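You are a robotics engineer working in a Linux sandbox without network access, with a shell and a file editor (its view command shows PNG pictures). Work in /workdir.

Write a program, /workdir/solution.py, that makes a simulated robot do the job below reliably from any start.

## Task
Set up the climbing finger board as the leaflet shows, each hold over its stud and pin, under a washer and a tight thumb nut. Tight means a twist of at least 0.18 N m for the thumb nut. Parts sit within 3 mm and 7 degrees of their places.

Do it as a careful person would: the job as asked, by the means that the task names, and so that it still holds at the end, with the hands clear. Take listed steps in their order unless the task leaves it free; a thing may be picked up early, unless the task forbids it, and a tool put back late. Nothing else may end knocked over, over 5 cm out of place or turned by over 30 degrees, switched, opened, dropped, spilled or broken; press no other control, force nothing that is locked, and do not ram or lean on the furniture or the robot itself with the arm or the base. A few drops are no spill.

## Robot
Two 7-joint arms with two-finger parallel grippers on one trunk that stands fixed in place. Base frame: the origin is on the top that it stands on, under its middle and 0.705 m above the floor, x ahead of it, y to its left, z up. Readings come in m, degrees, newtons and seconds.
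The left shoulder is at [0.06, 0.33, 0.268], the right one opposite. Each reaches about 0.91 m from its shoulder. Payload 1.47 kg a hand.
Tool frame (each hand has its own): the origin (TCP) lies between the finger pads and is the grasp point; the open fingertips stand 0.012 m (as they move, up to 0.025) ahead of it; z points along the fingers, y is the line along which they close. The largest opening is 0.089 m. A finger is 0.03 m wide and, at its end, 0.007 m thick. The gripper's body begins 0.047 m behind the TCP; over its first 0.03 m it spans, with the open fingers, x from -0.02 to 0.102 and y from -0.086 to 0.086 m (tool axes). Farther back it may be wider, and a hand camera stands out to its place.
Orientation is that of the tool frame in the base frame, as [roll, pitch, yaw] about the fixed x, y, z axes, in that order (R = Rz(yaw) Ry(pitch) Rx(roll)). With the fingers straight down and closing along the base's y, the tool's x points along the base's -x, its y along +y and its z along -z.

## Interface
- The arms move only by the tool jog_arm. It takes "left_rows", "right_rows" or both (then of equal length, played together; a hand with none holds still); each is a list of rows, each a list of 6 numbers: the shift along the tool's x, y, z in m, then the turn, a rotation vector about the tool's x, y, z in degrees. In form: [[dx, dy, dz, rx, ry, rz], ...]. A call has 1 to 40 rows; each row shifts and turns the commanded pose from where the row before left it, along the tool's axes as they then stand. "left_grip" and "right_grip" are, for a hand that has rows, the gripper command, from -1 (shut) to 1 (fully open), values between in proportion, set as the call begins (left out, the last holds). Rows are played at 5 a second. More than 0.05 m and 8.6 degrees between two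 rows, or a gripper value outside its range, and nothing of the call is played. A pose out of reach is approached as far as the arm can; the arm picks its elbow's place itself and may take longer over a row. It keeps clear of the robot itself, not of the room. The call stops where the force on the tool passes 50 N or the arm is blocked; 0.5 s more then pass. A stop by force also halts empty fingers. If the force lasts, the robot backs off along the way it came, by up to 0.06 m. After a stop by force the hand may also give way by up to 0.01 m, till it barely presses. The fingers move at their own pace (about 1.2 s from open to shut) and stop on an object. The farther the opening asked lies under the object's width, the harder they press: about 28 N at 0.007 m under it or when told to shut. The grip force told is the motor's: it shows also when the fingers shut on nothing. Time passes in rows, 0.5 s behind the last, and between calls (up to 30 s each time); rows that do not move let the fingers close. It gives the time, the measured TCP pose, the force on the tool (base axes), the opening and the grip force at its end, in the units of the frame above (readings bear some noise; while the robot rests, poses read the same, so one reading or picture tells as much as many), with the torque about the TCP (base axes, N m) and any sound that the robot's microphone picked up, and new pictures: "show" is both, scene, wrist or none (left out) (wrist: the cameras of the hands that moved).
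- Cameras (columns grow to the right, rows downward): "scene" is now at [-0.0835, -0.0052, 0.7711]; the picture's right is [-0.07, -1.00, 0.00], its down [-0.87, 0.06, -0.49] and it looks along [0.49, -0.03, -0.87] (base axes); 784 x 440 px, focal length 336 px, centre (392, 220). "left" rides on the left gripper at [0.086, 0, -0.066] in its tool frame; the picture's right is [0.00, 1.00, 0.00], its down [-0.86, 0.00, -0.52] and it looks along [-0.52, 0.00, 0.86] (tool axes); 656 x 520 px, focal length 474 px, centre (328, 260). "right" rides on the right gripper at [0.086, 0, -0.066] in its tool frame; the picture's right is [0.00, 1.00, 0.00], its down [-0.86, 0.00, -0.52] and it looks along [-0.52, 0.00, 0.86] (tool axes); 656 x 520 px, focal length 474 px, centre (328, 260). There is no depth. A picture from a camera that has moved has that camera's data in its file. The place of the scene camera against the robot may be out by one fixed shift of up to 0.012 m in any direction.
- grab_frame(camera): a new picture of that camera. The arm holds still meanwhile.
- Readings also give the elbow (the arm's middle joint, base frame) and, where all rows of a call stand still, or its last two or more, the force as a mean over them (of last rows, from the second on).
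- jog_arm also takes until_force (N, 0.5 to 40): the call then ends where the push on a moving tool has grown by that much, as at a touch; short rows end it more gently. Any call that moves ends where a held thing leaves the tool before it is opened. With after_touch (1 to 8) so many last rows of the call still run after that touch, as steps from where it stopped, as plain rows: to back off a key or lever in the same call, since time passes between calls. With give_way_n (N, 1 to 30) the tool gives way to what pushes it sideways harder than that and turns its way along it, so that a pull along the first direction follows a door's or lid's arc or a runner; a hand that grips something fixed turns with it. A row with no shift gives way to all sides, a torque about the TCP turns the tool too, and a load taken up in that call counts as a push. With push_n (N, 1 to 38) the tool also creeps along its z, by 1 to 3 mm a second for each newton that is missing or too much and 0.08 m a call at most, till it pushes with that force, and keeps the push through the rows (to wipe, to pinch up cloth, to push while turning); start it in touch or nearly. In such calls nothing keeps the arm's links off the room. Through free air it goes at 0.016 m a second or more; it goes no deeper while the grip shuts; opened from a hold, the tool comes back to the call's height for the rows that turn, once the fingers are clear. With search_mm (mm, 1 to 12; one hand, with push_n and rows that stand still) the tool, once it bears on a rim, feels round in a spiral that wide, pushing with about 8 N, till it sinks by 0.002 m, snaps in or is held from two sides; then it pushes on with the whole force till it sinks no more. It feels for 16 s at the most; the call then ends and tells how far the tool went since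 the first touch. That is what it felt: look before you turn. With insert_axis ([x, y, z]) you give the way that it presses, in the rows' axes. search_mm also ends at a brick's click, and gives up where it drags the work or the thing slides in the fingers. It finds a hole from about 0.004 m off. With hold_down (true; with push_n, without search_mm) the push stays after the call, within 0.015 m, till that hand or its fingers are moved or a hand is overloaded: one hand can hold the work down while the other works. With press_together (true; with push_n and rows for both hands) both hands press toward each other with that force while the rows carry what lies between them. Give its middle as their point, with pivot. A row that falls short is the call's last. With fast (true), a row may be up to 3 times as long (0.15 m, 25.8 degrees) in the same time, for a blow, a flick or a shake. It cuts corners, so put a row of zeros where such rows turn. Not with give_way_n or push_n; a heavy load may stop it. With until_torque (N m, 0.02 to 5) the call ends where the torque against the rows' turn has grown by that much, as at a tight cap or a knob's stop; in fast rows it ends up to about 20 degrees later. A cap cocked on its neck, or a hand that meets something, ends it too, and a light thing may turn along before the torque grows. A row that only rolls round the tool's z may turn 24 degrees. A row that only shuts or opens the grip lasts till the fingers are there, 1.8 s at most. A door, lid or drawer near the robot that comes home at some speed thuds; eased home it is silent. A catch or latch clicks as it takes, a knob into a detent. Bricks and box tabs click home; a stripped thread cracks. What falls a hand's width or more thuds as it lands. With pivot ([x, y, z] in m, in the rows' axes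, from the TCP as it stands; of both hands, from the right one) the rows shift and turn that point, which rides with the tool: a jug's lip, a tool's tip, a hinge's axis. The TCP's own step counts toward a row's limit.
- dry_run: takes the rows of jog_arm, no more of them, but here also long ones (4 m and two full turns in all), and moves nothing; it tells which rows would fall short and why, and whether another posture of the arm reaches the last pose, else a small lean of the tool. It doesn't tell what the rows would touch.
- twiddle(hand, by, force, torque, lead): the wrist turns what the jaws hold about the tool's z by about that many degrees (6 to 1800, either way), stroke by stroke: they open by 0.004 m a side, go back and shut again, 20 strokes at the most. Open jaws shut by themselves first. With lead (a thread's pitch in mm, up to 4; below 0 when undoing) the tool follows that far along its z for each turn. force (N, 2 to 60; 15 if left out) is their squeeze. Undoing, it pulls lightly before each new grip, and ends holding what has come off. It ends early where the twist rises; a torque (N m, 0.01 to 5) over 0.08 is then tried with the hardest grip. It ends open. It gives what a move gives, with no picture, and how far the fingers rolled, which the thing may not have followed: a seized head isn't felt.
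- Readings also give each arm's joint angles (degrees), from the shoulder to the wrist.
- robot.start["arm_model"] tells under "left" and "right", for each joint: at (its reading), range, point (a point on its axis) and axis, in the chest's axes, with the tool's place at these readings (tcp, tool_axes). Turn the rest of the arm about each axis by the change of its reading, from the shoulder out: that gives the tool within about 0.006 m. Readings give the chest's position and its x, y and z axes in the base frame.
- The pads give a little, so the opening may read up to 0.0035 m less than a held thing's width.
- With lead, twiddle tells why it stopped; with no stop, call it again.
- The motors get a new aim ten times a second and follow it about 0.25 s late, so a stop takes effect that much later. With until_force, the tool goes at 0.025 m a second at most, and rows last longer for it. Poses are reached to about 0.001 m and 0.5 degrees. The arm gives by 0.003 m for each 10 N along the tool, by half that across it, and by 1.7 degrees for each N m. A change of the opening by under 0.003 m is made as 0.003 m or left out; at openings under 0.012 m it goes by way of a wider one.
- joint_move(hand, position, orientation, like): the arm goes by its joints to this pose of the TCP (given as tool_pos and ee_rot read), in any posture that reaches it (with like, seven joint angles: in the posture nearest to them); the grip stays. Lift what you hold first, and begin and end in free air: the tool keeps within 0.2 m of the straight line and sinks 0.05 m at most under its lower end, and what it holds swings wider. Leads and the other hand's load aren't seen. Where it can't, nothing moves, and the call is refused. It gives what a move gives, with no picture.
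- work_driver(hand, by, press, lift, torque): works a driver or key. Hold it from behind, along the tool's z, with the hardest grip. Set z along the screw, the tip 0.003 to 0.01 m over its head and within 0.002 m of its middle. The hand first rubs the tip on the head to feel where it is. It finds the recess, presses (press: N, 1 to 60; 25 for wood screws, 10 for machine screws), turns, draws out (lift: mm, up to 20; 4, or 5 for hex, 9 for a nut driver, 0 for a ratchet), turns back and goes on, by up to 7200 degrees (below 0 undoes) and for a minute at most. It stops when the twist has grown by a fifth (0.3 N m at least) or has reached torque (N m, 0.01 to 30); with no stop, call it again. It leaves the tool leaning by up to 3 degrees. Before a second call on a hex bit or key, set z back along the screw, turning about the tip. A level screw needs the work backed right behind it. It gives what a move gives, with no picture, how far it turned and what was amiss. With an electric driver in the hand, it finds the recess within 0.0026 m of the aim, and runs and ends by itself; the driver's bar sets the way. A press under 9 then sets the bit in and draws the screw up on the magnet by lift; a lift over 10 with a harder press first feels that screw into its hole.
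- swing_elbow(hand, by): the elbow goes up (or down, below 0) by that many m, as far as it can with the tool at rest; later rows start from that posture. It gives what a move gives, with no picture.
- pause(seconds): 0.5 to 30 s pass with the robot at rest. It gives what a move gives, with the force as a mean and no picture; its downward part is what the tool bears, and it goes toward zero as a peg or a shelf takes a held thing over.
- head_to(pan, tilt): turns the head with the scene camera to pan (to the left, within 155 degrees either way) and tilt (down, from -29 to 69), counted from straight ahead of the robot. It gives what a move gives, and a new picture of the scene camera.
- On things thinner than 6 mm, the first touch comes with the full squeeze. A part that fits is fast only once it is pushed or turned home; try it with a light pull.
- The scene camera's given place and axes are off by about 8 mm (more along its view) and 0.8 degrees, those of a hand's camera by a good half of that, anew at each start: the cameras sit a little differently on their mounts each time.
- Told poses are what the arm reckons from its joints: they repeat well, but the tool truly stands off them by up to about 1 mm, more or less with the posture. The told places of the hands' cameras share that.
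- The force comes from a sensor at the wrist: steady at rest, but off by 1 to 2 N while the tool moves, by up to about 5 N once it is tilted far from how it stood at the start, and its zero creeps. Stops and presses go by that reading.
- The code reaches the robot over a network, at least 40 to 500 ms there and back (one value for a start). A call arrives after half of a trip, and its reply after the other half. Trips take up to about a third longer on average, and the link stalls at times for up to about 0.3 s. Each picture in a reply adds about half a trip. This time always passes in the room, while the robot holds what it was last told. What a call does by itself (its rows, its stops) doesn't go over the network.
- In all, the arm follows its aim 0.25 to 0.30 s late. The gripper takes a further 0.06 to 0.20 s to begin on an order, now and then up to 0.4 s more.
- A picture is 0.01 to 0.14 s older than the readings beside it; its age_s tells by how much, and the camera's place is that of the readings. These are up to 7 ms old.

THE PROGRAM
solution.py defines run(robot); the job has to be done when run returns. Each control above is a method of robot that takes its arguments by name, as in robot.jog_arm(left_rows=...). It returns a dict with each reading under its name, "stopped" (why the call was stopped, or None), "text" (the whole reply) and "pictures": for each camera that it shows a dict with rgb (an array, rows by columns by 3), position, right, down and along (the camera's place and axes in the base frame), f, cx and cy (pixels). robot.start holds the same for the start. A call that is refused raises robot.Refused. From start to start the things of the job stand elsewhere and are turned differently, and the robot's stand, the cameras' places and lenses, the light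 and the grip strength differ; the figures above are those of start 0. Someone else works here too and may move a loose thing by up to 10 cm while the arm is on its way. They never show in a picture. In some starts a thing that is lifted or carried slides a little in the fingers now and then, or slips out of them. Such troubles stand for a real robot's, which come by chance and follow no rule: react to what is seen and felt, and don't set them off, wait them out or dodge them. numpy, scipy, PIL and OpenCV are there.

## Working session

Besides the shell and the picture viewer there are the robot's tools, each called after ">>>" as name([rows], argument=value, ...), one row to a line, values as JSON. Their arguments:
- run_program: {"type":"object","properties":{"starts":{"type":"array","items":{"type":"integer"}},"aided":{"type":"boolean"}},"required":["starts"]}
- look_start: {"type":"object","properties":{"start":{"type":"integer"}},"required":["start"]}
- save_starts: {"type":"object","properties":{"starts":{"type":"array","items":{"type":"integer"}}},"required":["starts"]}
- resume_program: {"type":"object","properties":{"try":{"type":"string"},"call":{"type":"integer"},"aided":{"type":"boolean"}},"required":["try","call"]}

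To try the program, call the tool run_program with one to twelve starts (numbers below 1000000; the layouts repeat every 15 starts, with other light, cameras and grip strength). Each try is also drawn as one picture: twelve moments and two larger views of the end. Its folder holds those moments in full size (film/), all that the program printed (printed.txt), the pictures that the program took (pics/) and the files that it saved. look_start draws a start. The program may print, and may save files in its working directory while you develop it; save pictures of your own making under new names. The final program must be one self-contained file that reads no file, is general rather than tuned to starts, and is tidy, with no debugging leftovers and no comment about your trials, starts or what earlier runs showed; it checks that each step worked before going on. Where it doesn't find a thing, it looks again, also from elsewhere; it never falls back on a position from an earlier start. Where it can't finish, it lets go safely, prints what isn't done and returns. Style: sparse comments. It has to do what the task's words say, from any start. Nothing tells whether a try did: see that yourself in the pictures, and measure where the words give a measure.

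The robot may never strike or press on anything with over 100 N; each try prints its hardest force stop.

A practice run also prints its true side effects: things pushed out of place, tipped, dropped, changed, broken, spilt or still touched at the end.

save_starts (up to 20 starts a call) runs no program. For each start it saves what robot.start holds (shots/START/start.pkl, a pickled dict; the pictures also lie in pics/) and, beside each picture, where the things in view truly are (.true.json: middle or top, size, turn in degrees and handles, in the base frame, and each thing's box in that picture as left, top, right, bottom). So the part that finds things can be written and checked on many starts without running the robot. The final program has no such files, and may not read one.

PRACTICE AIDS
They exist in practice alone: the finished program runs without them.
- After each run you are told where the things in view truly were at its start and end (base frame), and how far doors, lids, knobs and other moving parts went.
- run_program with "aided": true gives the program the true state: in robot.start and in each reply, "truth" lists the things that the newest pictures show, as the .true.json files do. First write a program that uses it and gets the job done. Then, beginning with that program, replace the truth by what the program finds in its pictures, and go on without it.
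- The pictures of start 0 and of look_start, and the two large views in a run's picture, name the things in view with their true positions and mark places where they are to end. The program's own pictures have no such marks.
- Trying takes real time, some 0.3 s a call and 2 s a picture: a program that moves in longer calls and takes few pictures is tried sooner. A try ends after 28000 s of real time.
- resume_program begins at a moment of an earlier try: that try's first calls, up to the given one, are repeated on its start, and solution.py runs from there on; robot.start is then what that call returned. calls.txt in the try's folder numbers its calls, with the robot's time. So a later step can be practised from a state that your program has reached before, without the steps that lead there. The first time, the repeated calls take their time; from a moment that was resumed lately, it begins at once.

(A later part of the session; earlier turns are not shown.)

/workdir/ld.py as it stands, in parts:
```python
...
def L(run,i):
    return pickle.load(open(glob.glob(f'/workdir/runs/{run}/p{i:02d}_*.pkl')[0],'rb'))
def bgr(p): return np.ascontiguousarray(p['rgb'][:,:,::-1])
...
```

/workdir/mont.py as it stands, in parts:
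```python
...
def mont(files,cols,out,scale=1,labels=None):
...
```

```bash
cd /workdir && cat src/c_room.py src/d_view.py src/e_arm.py && cat solution.py dev.py ld.py mont.py && ls runs/009_start4
```

```text
# ---------------------------------------------------------------- obstacles

LEAFLET_SIDE = np.array([[0.0, 0.0], [0.148, 0.265], [0.193, 0.0]])    # foot, top edge and heel
LEAFLET_HALF_WIDTH = 0.213
MAST = [((0, 0, 0), (0, 0, .07), .05), ((-.05, 0, .115), (.05, 0, .115), .035),
        ((0, 0, .11), (-.16, 0, .74), .03), ((-.16, 0, .78), (-.08, 0, .78), .11)]
CLUTTER_HEIGHT = 0.23
PARTS_HEIGHT = 0.085


def to_segment(points, a, b):
    t = np.clip((points - a) @ (b - a) / ((b - a) @ (b - a)), 0, 1)
    return np.linalg.norm(points - a - t[..., None] * (b - a), axis=-1)


class Room:
    """What the arms keep clear of. Until the leaflet is found, nothing under its height counts as free."""

    def __init__(self):
        self.leaflet = None
        self.board = None
        self.bench = (-0.75, 0.56, -0.5, 0.42)    # the cleared part of the table, in the board's frame

    def clearance(self, points):
        gap = np.min([to_segment(points, np.array(a), np.array(b)) - r for a, b, r in MAST], 0)
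        if self.leaflet is not None:
            p = apply(inv(self.leaflet), points)
            foot, top, heel = LEAFLET_SIDE
            side = np.minimum(to_segment(p[..., 1:], foot, top), to_segment(p[..., 1:], top, heel))
            side = np.where(p[..., 2] < np.interp(p[..., 1], *LEAFLET_SIDE.T), 0, side)
            gap = np.minimum(gap, np.hypot(side, np.maximum(np.abs(p[..., 0]) - LEAFLET_HALF_WIDTH, 0)))
        return gap

    def headroom(self, points):
        """Distance to the unknown things that may stand beyond the bench."""
        if self.leaflet is None:
            return points[..., 2] - LEAFLET_SIDE[1, 1]
        p = apply(inv(self.board), points)
        x0, x1, y0, y1 = self.bench
        inside = np.minimum(np.minimum(p[..., 0] - x0, x1 - p[..., 0]), np.minimum(p[..., 1] - y0, y1 - p[..., 1]))
        return np.hypot(np.maximum(inside, 0), np.maximum(points[..., 2] - CLUTTER_HEIGHT, 0))


# ---------------------------------------------------------------- pictures

CAMERA_TILT = 31.1
MOUNT = pose(turn(1, -CAMERA_TILT) @ turn(2, 90), (0.086, 0, -0.066))


class View:
    def __init__(self, picture, arm):
        self.rgb = np.ascontiguousarray(picture["rgb"][:, :, :3])
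        self.f, self.middle = picture["f"], np.array([picture["cx"], picture["cy"]]) - 0.5
        axes = Rotation.from_matrix(np.c_[picture["right"], picture["down"], picture["along"]]).as_matrix()
        self.told = pose(axes, picture["position"])
        self.tool = self.told @ inv(MOUNT)
        self.arm, self.opening = arm, arm.opening


# ---------------------------------------------------------------- moving an arm

STILL = [0.0] * 6


def grip_for(opening):
    return float(np.clip(2 * opening / FULL_OPENING - 1, -1, 1))


class Arm:
    def __init__(self, robot, hand, room):
        self.robot, self.hand, self.room = robot, hand, room
        self.kin = Kinematics(hand, robot.start)
        self.other = None
        self.mount_error = np.eye(4)
        self.chance = np.random.default_rng(0)
        self.read(robot.start)
        self.aim = self.tcp

    def read(self, reply):
        get = lambda name: np.array(reply[f"{self.hand}_{name}"], float)
        self.tcp = pose(Rotation.from_euler("xyz", get("ee_rot"), degrees=True).as_matrix(), get("tool_pos"))
        self.q, self.force, self.torque = get("joint angles"), get("wrist_force"), get("ft_torque")
        self.opening = float(get("grip_width"))
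        self.text, self.stopped = reply["text"], reply["stopped"]

    def call(self, control, **arguments):
        try:
            self.read(getattr(self.robot, control)(**arguments))
        except self.robot.Refused as refusal:
            raise Trouble(f"{control} was refused: {refusal}")

    def look(self):
        return View(self.robot.grab_frame(camera=self.hand)["pictures"][self.hand], self)

    def rows(self, start, end, step):
        spin = rotvec(start[:3, :3].T @ end[:3, :3])
        n = int(max(distance(start, end) / step, np.degrees(np.linalg.norm(spin)) / 8)) + 1
        shift = (end[:3, 3] - start[:3, 3]) / n
        axes = start[:3, :3] @ Rotation.from_rotvec(np.outer(np.arange(n) / n, spin)).as_matrix()
        return [np.r_[R.T @ shift, np.degrees(spin) / n].tolist() for R in axes]

    def jog(self, *poses, step=0.03, opening=None, rest=0, **options):
        """Straight moves through the poses. Returns whether they ran to their end."""
        rows, last = [], self.aim
        for T in poses:
            rows += self.rows(last, T, step)
            last = T
        rows += [STILL] * rest
        if opening is not None:
            options[f"{self.hand}_grip"] = grip_for(opening)
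        for k in range(0, len(rows), 40):
            self.call("jog_arm", **{f"{self.hand}_rows": rows[k:k + 40]}, **options)
            if self.stopped:
                break
        done = not self.stopped and distance(self.tcp, last) < 4 * MM and turn_between(self.tcp, last) < 2
        self.aim = last if done and "push_n" not in options else self.tcp
        return done

    def must_jog(self, *poses, **options):
        if not self.jog(*poses, **options):
            raise Trouble(f"the {self.hand} arm fell short: {self.stopped}")

    def set_opening(self, opening):
        self.jog(opening=opening, rest=1)

    def gaps(self, Q, floor=PARTS_HEIGHT):
        """The least clearance of each posture; the hand alone may come down to the floor given."""
        kin = self.kin
        B, r, link = kin.balls(Q), kin.radius, kin.link
        gap = (self.room.clearance(B) - r).min(1)
        far, hand = link >= 3, link == 7
        gap = np.minimum(gap, (B[:, far, 2] - r[far] - np.where(hand, floor, PARTS_HEIGHT)[far] + 0.02).min(1))
        gap = np.minimum(gap, (self.room.headroom(B[:, far]) - r[far]).min(1) + 0.02)
        outer = link >= 4
        column = to_segment(B[:, outer], kin.shoulder * [1, 1, 0], kin.shoulder) - 0.06
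        gap = np.minimum(gap, (column - r[outer]).min(1))
        for near, away in ((link <= 2, link >= 5), (link == 3, hand)):
            apart = np.linalg.norm(B[:, near, None][:, ::2] - B[:, None, away][:, :, ::2], axis=-1)
            gap = np.minimum(gap, (apart - r[near, None][::2] - r[away][::2]).min((1, 2)))
        theirs = cKDTree(self.other.kin.balls(self.other.q[None])[0])
        apart = theirs.query(B[:, link >= 2], distance_upper_bound=0.25)[0]
        return np.minimum(gap, (apart - r[link >= 2] - 0.08).min(1))

    def strain(self, Q, gap):
        """How much a posture is to be avoided."""
        wrist = np.maximum(25 - np.abs(Q[..., 5]), 0) + np.maximum(-Q[..., 5], 0) + np.maximum(Q[..., 5] - 130, 0)
        return (np.maximum(0.035 - gap, 0) * 150 + np.maximum(25 - self.kin.slack(Q), 0) * 0.06 + wrist * 0.02
                + np.maximum(np.abs(Q[..., 1]) - 70, 0) * 0.02)

    def best_posture(self, T, then=(), near=None, floor=PARTS_HEIGHT, margin=4 * MM):
        """The easiest posture at T from which the straight moves `then` stay clear, and its cost; or None."""
        Q = self.kin.postures(T)
        if 0 < len(Q) < 120:
            Q = self.kin.postures(T, np.arange(-171.0, 172, 0.75))
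        Q = Q[self.kin.slack(Q) > 3]
        if not len(Q):
            return None
        way = np.linalg.norm(Q - (self.q if near is None else near), axis=1) * 0.004
        gap = self.gaps(Q, floor)
        keep = np.argsort(self.strain(Q, gap) + way + 100 * (gap < margin))[:24]
        keep = keep[gap[keep] >= margin]
        Q, way, cost = Q[keep], way[keep], self.strain(Q[keep], gap[keep])
        ends, ok = Q, np.ones(len(Q), bool)
        for goal in then if len(Q) else ():
            path = self.kin.follow(ends, goal, 4)
            gap = self.gaps(path.reshape(-1, 7), -1.0).reshape(path.shape[:2])
            reached = np.linalg.norm(self.kin.frames(path[:, -1])[0][:, 7] - goal[:3, 3], axis=1) < MM
            ok &= reached & (gap.min(1) >= margin) & (self.kin.slack(path).min(1) > 2)
            cost = np.maximum(cost, self.strain(path, gap).max(1)) + np.abs(path[:, -1] - ends).max(1) * 0.005
            ends = path[:, -1]
        if not ok.any():
            return None
        k = np.where(ok, cost + way, np.inf).argmin()
        return Q[k], cost[k] + way[k]

    def route(self, goal, floor):
        """Joint-space waypoints to the goal: the straight way if it is free, else one from two growing trees."""
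        ends = self.gaps(np.array([self.q, goal]), floor)

        def free(a, b):
            Q = np.linspace(a, b, int(np.abs(b - a).max() / 3) + 2)
            need = np.full(len(Q), 0.012)
            for end, gap in zip((self.q, goal), ends):
                need = np.minimum(need, gap - MM + np.abs(Q - end).max(1) * 0.0004)
            return np.all(self.gaps(Q, floor) >= np.where(np.abs(Q[:, 0] + 45) < 30, np.minimum(need, 4 * MM), need))

        if free(self.q, goal):
            return [goal]
        trees = [([self.q], [-1]), ([goal], [-1])]
        low, high = self.kin.limits.T + [[15], [-15]]

        def grow(tree, target, reach):
            k = np.linalg.norm(np.array(tree[0]) - target, axis=1).argmin()
            step = target - tree[0][k]
            new = tree[0][k] + step * min(1, reach / (np.abs(step).max() + 1e-9))
            if not free(tree[0][k], new):
                return None
            tree[0].append(new)
            tree[1].append(k)
            return new

        def branch(tree):
            k, nodes = len(tree[0]) - 1, []
            while k >= 0:
                nodes.append(tree[0][k])
                k = tree[1][k]
            return nodes

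        for n in range(600):
            middle = self.q + (goal - self.q) * self.chance.random()
            middle[1] *= self.chance.random()
            sample = np.clip(middle + self.chance.normal(size=7) * (10 + n / 8), low, high)
            new = grow(trees[n % 2], sample, 50)
            if new is not None and grow(trees[1 - n % 2], new, 400) is not None:
                nodes = branch(trees[0])[::-1] + branch(trees[1])[1:]
                way, k = [], 0
                while k < len(nodes) - 1:
                    k = next(j for j in range(len(nodes) - 1, k, -1) if j == k + 1 or free(nodes[k], nodes[j]))
                    way.append(nodes[k])
                return way
        raise Trouble(f"no free way for the {self.hand} arm")

    def legs(self, a, b):
        """Splits a joint move so that the tool stays near the straight line in each piece."""
        p = self.kin.frames(np.linspace(a, b, 15))[0][:, 7]
        astray = to_segment(p, p[0], p[-1] + 1e-9).max() > 0.1 or p[:, 2].min() < min(p[0, 2], p[-1, 2]) - 0.03
        if astray or np.abs(b - a).max() > 150:
            return self.legs(a, (a + b) / 2) + self.legs((a + b) / 2, b)
        return [b]

    def travel(self, goal, floor=PARTS_HEIGHT):
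        last = self.q
        for waypoint in self.route(goal, floor):
            for q in self.legs(last, waypoint):
                T = self.kin.tool(q)
                angles = Rotation.from_matrix(T[:3, :3]).as_euler("xyz", degrees=True)
                self.call("joint_move", hand=self.hand, position=T[:3, 3].tolist(), orientation=angles.tolist(),
                          like=q.tolist())
                self.aim = self.tcp if self.stopped else T
                if self.stopped or np.abs(self.q - q).max() > 30:
                    raise Trouble(f"the {self.hand} arm left its way: {self.stopped}")
            last = waypoint

    def go(self, T, then=(), floor=PARTS_HEIGHT):
        found = self.best_posture(T, then, floor=floor)
        if found is None:
            raise Trouble(f"no posture of the {self.hand} arm reaches {np.round(T[:3, 3], 3)}")
        self.travel(found[0], floor)

    def viewpoint(self, target, reach, yaw, slant, row=200):
        """Tool pose from which the camera sees the target `reach` away, `slant` off the plumb line, at a picture row."""
        offset = np.degrees(np.arctan((row - 260) / 474))
        R = hand_down(yaw, CAMERA_TILT + offset - slant)
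        sight = turn(2, yaw) @ [-np.sin(np.radians(slant)), 0, -np.cos(np.radians(slant))]
        return pose(R, target - reach * sight - R @ MOUNT[:3, 3])


exec(open('/workdir/dev.py').read())
def run(robot):
    room=Room();L=Arm(robot,'left',room);R=Arm(robot,'right',room);L.other=R;R.other=L
    off=np.zeros(3)
    room.board=flat_pose(.416,.093,0,45);room.leaflet=room.board@flat_pose(0,.153,0)
    n=[0]
    def snap(a,tag):
        r=robot.grab_frame(camera=a.hand);p=r['pictures'][a.hand];p['opening']=a.opening;p['hand']=a.hand;p['tag']=tag;p['q']=a.q;p['other']=a.other.tcp;p['other_opening']=a.other.opening
        pickle.dump(p,open(f'p{n[0]:02d}_{tag}.pkl','wb'));n[0]+=1
    def see(a,tag,*k,floor=.06):
        try:
            a.go(a.viewpoint(*k),floor=floor);snap(a,tag)
            if 'leant' in a.text: print('leant',tag,a.q)
        except Trouble as e: print(tag,k[1:],e)
    R.jog(shifted(R.aim,UP*.12))
    L.go(pose(hand_down(200),(.42,.55,.35)))
    H=apply(room.board,[0,-.05,.022])
    V=[(.26,0,0),(.26,90,0),(.26,180,0),(.26,-90,0),(.22,-45,30),(.22,135,20),(.22,45,35),(.22,225,35),(.24,-45,-25),(.4,-45,0,260)]
    for v in V: see(R,'board',H,*v)
    for yaw in (-45,45,225):see(R,'stud',apply(room.board,[-.115,-.05,.04]),.2,yaw,55,300,floor=.05)
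    see(R,'dowel',apply(room.board,[0,.05,.03]),.2,-45,50,260,floor=.05)
    see(R,'leaflet',apply(room.board,[.13,.18,.05]),.25,-45,45,260)
    see(R,'leaflet',apply(room.board,[0,.22,.13]),.4,-45,50,260)
    see(R,'mast',np.array([0,0,.08]),.35,-10,55,260);see(R,'mast',np.array([0,0,.08]),.35,-60,45,260)
    for t in robot.start['truth']:
        if 'hold' in t['name'] or 'rung' in t['name']:
            for v in [(.2,-20,0),(.2,20,45,280),(.2,70,45,280),(.2,-30,50,280)]: see(R,t['name'].split()[0],np.array(t['centre']),*v,floor=.04)
    R.go(pose(hand_down(0),(.45,-.3,.3)))
    for v in V: see(L,'board',H,*v)
    for t in robot.start['truth']:
        if 'nut' in t['name'] or t['centre'][:2]==[.683,.148]:
            for v in [(.17,180,10),(.17,225,45,280),(.17,150,45,280)]: see(L,t['name'].split()[1],np.array(t['centre']),*v,floor=.05)
    L.go(pose(hand_down(45),(.5,.15,.25)))
    for op in (.089,.03):
        L.set_opening(op)
        for yaw in (-45,-10,-80):see(R,'grip',L.tcp[:3,3]+UP*.02,.26,yaw,80,200)
    print(R.text.splitlines()[0])
import pickle,glob,os
SRC=''.join(open(f).read() for f in sorted(glob.glob('/workdir/src/*.py')))
exec(compile(SRC,'src','exec'))
np.set_printoptions(precision=4,suppress=True,linewidth=170)
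import pickle,glob,cv2,numpy as np
def L(run,i):
    return pickle.load(open(glob.glob(f'/workdir/runs/{run}/p{i:02d}_*.pkl')[0],'rb'))
def bgr(p): return np.ascontiguousarray(p['rgb'][:,:,::-1])
np.set_printoptions(precision=4,suppress=True,linewidth=170)
def S(i): return pickle.load(open(f'/workdir/shots/{i}/start.pkl','rb'))
def proj(p,X):
    d=np.atleast_2d(X)-p['position'];z=d@p['along']
    return np.c_[p['cx']+p['f']*(d@p['right'])/z,p['cy']+p['f']*(d@p['down'])/z]
def back(p,u,v,z):
    d=p['along']+p['right']*(u-p['cx'])/p['f']+p['down']*(v-p['cy'])/p['f']
    return p['position']+d*(z-p['position'][2])/d[2]
def uv(X): X=np.asarray(X);return np.array([(X[0]+X[1])/2**.5,(X[1]-X[0])/2**.5,X[2]])
def xy(U): return np.array([(U[0]-U[1])/2**.5,(U[0]+U[1])/2**.5,U[2]])
def ray(p,u,v):
    d=p['along']+p['right']*(u-p['cx'])/p['f']+p['down']*(v-p['cy'])/p['f'];return d/np.linalg.norm(d)
def tri(obs):
    A=np.zeros((3,3));b=np.zeros(3)
    for p,u,v in obs:
        d=ray(p,u,v);M=np.eye(3)-np.outer(d,d);A+=M;b+=M@p['position']
    return np.linalg.solve(A,b)
import sys,cv2,numpy as np
def mont(files,cols,out,scale=1,labels=None):
    ims=[cv2.imread(f) if isinstance(f,str) else f for f in files]
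    ims=[cv2.resize(i,None,fx=scale,fy=scale,interpolation=cv2.INTER_AREA if scale<1 else cv2.INTER_CUBIC) for i in ims]
    h=max(i.shape[0] for i in ims);w=max(i.shape[1] for i in ims)
    rows=(len(ims)+cols-1)//cols
    M=np.zeros((rows*h,cols*w,3),np.uint8)
    for k,i in enumerate(ims):
        i=i.copy()
        if labels: cv2.putText(i,str(labels[k]),(4,16),0,0.55,(0,255,255),2)
        M[k//cols*h:k//cols*h+i.shape[0],k%cols*w:k%cols*w+i.shape[1]]=i
    cv2.imwrite(out,M)
if __name__=='__main__':
    mont(sys.argv[4:],int(sys.argv[2]),sys.argv[1],float(sys.argv[3]),[f.split('/')[-1][:-4] for f in sys.argv[4:]])
calls.txt
film
film.png
p00_board.pkl
p01_board.pkl
p02_board.pkl
p03_board.pkl
p04_board.pkl
p05_board.pkl
p06_board.pkl
p07_board.pkl
p08_board.pkl
p09_board.pkl
p10_stud.pkl
p11_stud.pkl
p12_stud.pkl
p13_dowel.pkl
p14_leaflet.pkl
p15_leaflet.pkl
p16_mast.pkl
p17_mast.pkl
p18_red.pkl
p19_red.pkl
p20_red.pkl
p21_red.pkl
p22_yellow.pkl
p23_yellow.pkl
p24_yellow.pkl
p25_yellow.pkl
p26_dark.pkl
p27_dark.pkl
p28_dark.pkl
p29_dark.pkl
p30_board.pkl
p31_board.pkl
p32_board.pkl
p33_board.pkl
p34_board.pkl
p35_board.pkl
p36_board.pkl
p37_board.pkl
p38_board.pkl
p39_board.pkl
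p40_washer.pkl
p41_washer.pkl
p42_nut.pkl
p43_nut.pkl
p44_nut.pkl
p45_nut.pkl
p46_nut.pkl
p47_nut.pkl
p48_nut.pkl
p49_nut.pkl
p50_grip.pkl
p51_grip.pkl
pics
printed.txt
solution.py
```

```bash
cd /workdir && python3 -c "
from ld import *
from mont import mont
r='009_start4'
mont([bgr(L(r,i)) for i in (0,4,6,10,11,13)],3,'v/a.png',0.9,[0,4,6,10,11,13])
mont([bgr(L(r,i)) for i in (18,19,22,23,26,27)],3,'v/b.png',0.9,[18,19,22,23,26,27])
"
```

```text
(no output)
```

View /workdir/v/a.png

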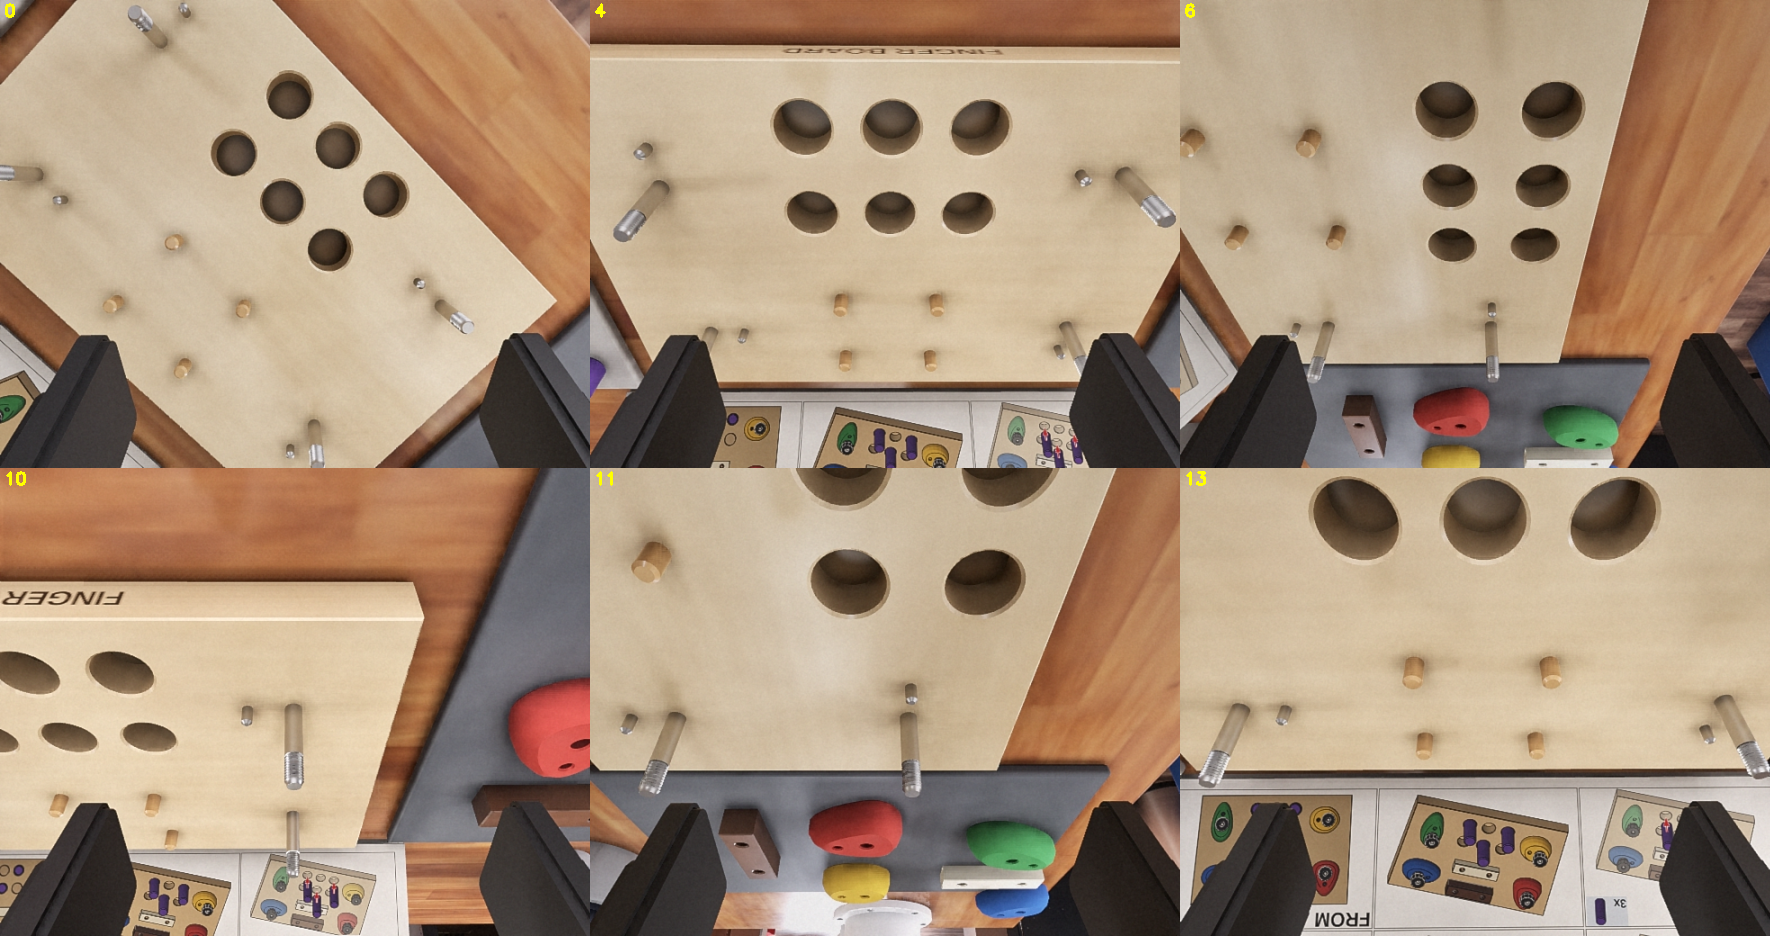

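View /workdir/v/b.png

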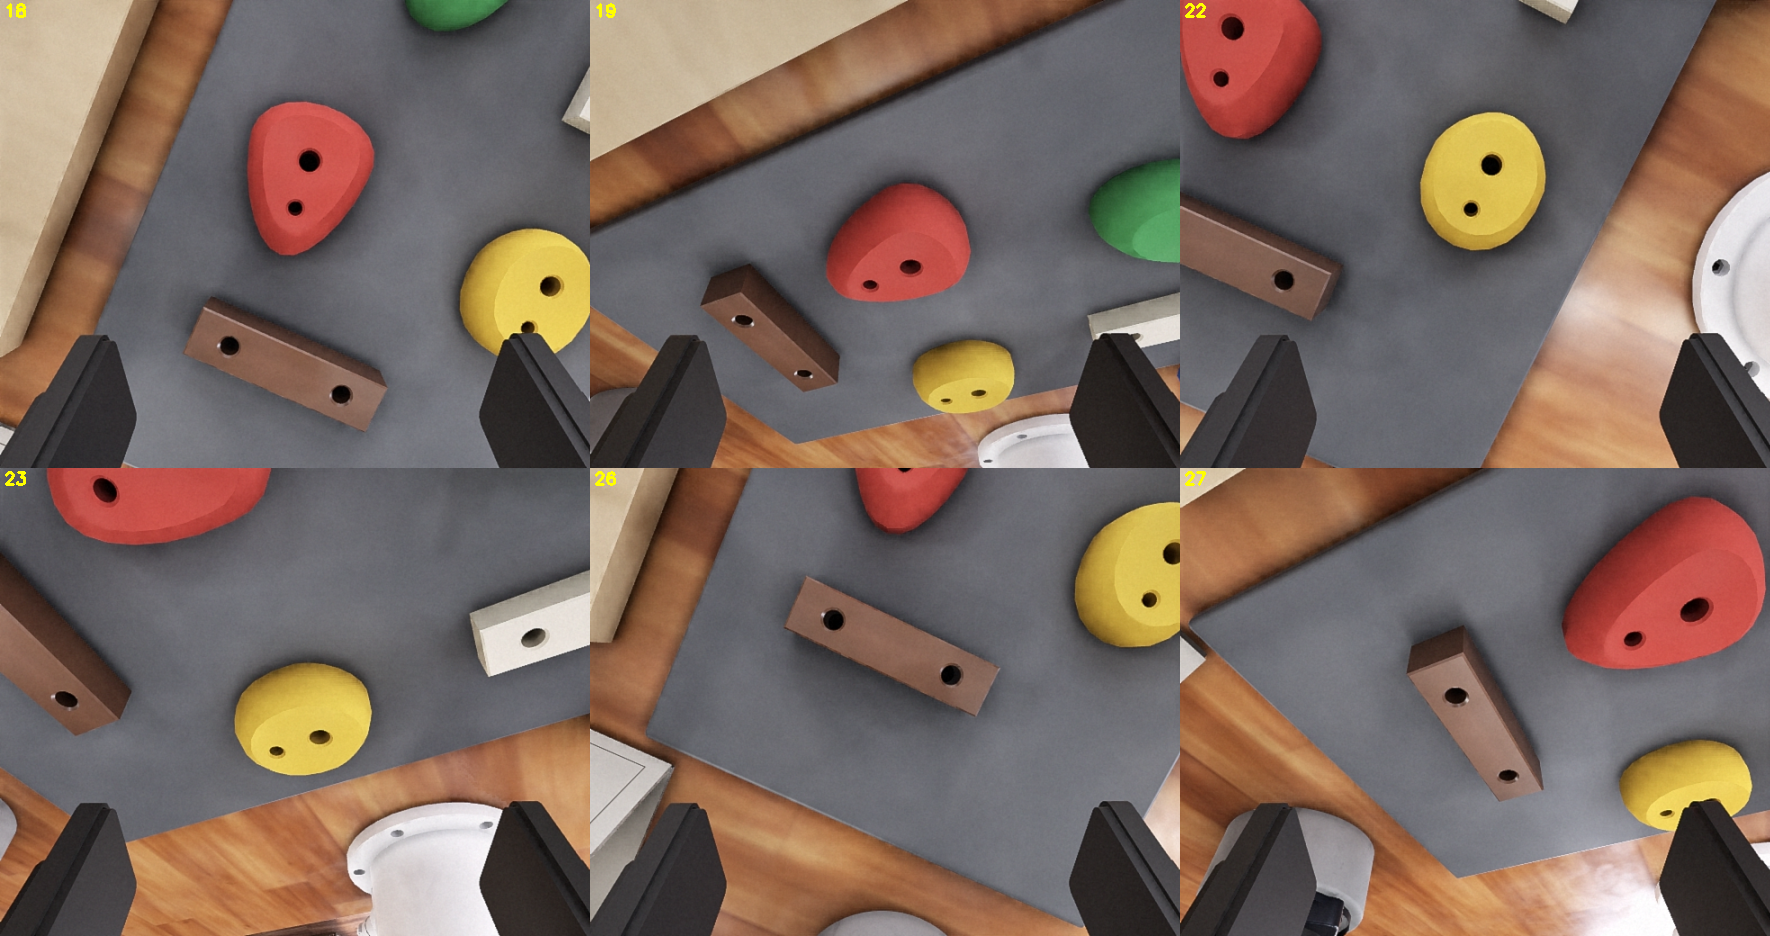

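```bash
cd /workdir && python3 -c "
from ld import *
from mont import mont
r='009_start4'
mont([bgr(L(r,i)) for i in (40,41,42,43,44,45,46,47,48)],3,'v/a.png',0.9,[40,41,42,43,44,45,46,47,48])
mont([bgr(L(r,i)) for i in (14,15,16,17,50,51)],3,'v/b.png',0.9,[14,15,16,17,50,51])
"
```

```text
(no output)
```

View /workdir/v/a.png

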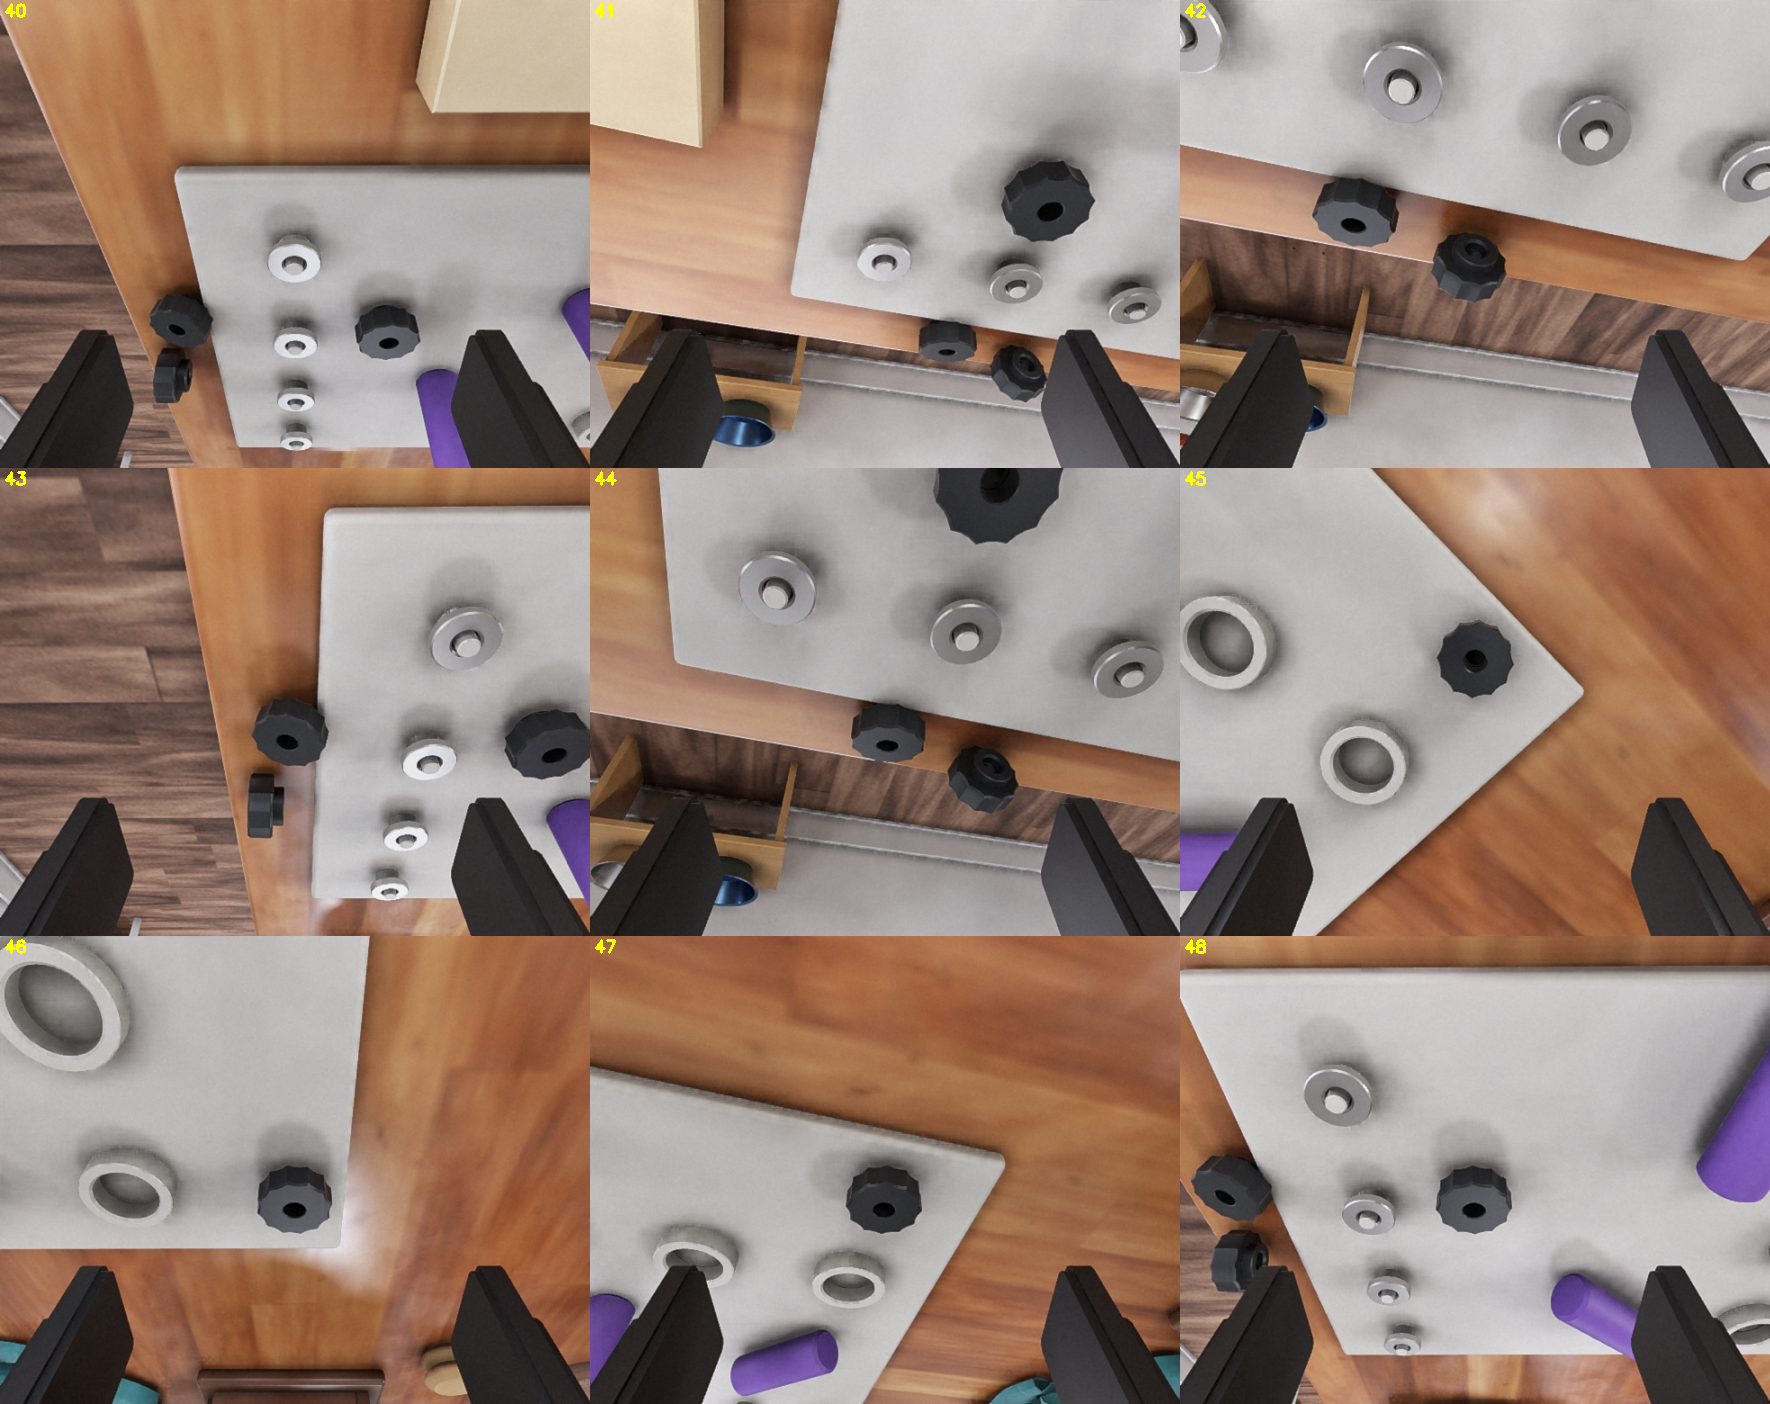

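View /workdir/v/b.png

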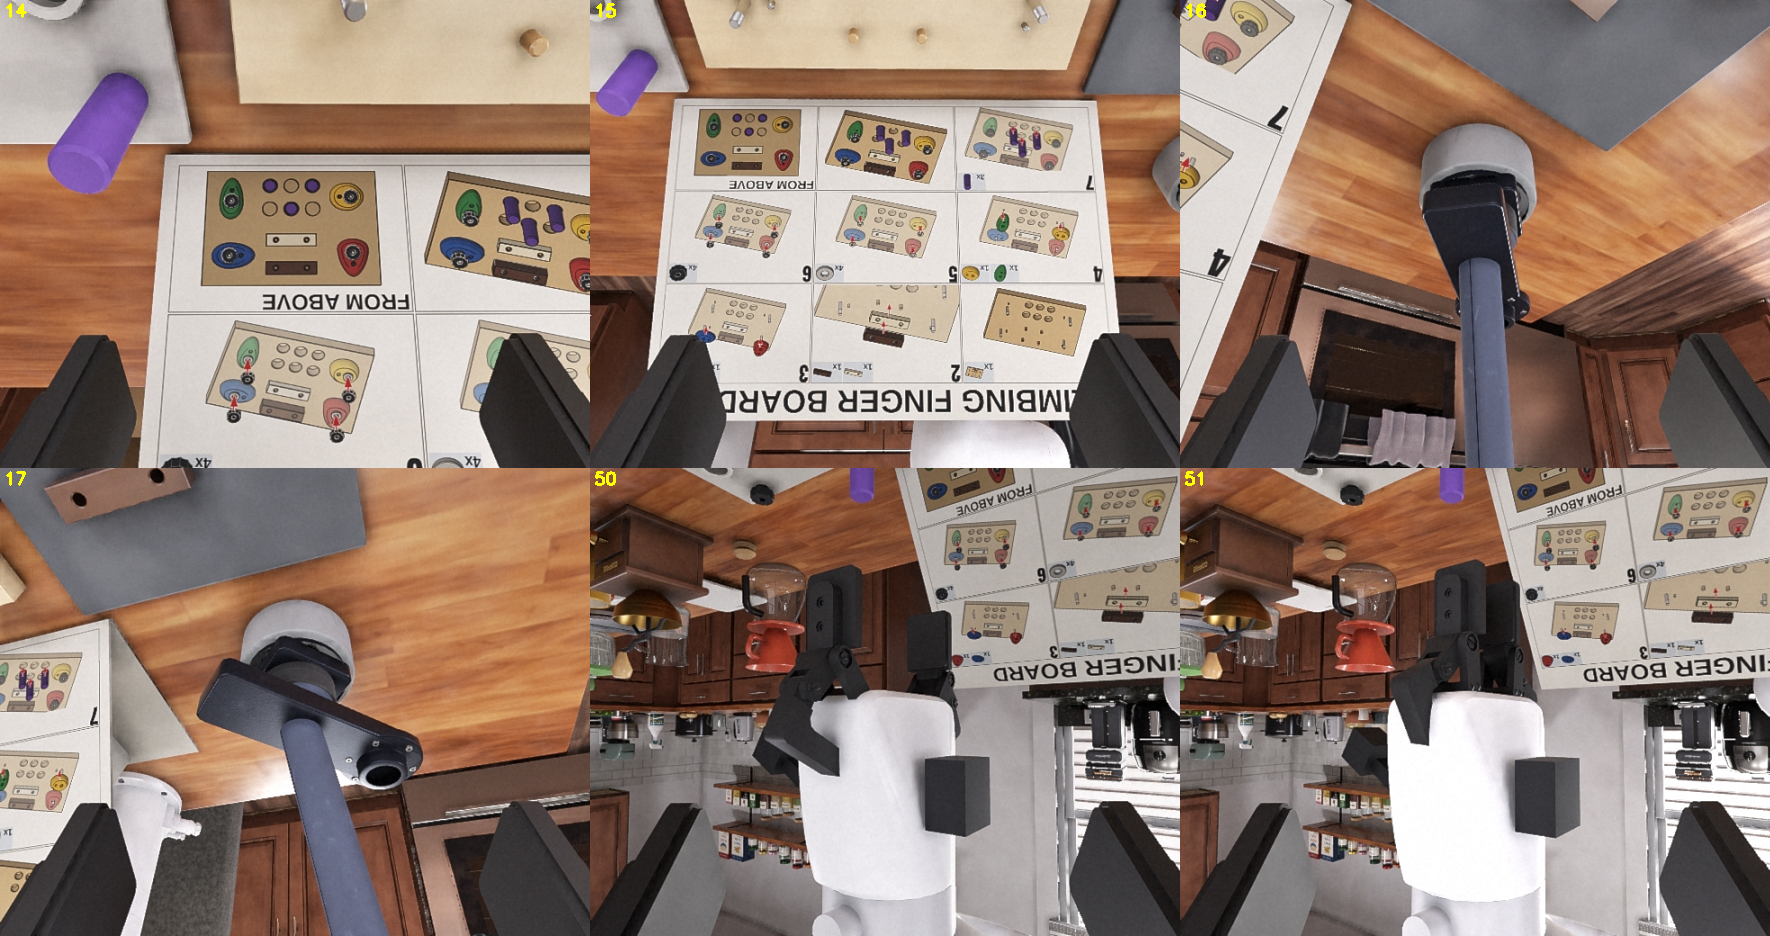

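```bash
cd /workdir && python3 -c "
from ld import *
from mont import mont
r='009_start4'
def c(i,x,y,w=130,h=110,s=4): return cv2.resize(bgr(L(r,i))[y:y+h,x:x+w],None,fx=s,fy=s,interpolation=cv2.INTER_CUBIC)
mont([c(11,225,75),c(10,250,250),c(13,180,180),c(18,280,150),c(26,210,110),c(42,270,240),c(43,240,320),c(42,185,35),c(45,265,160)],3,'v/a.png')
"
```

```text
(no output)
```

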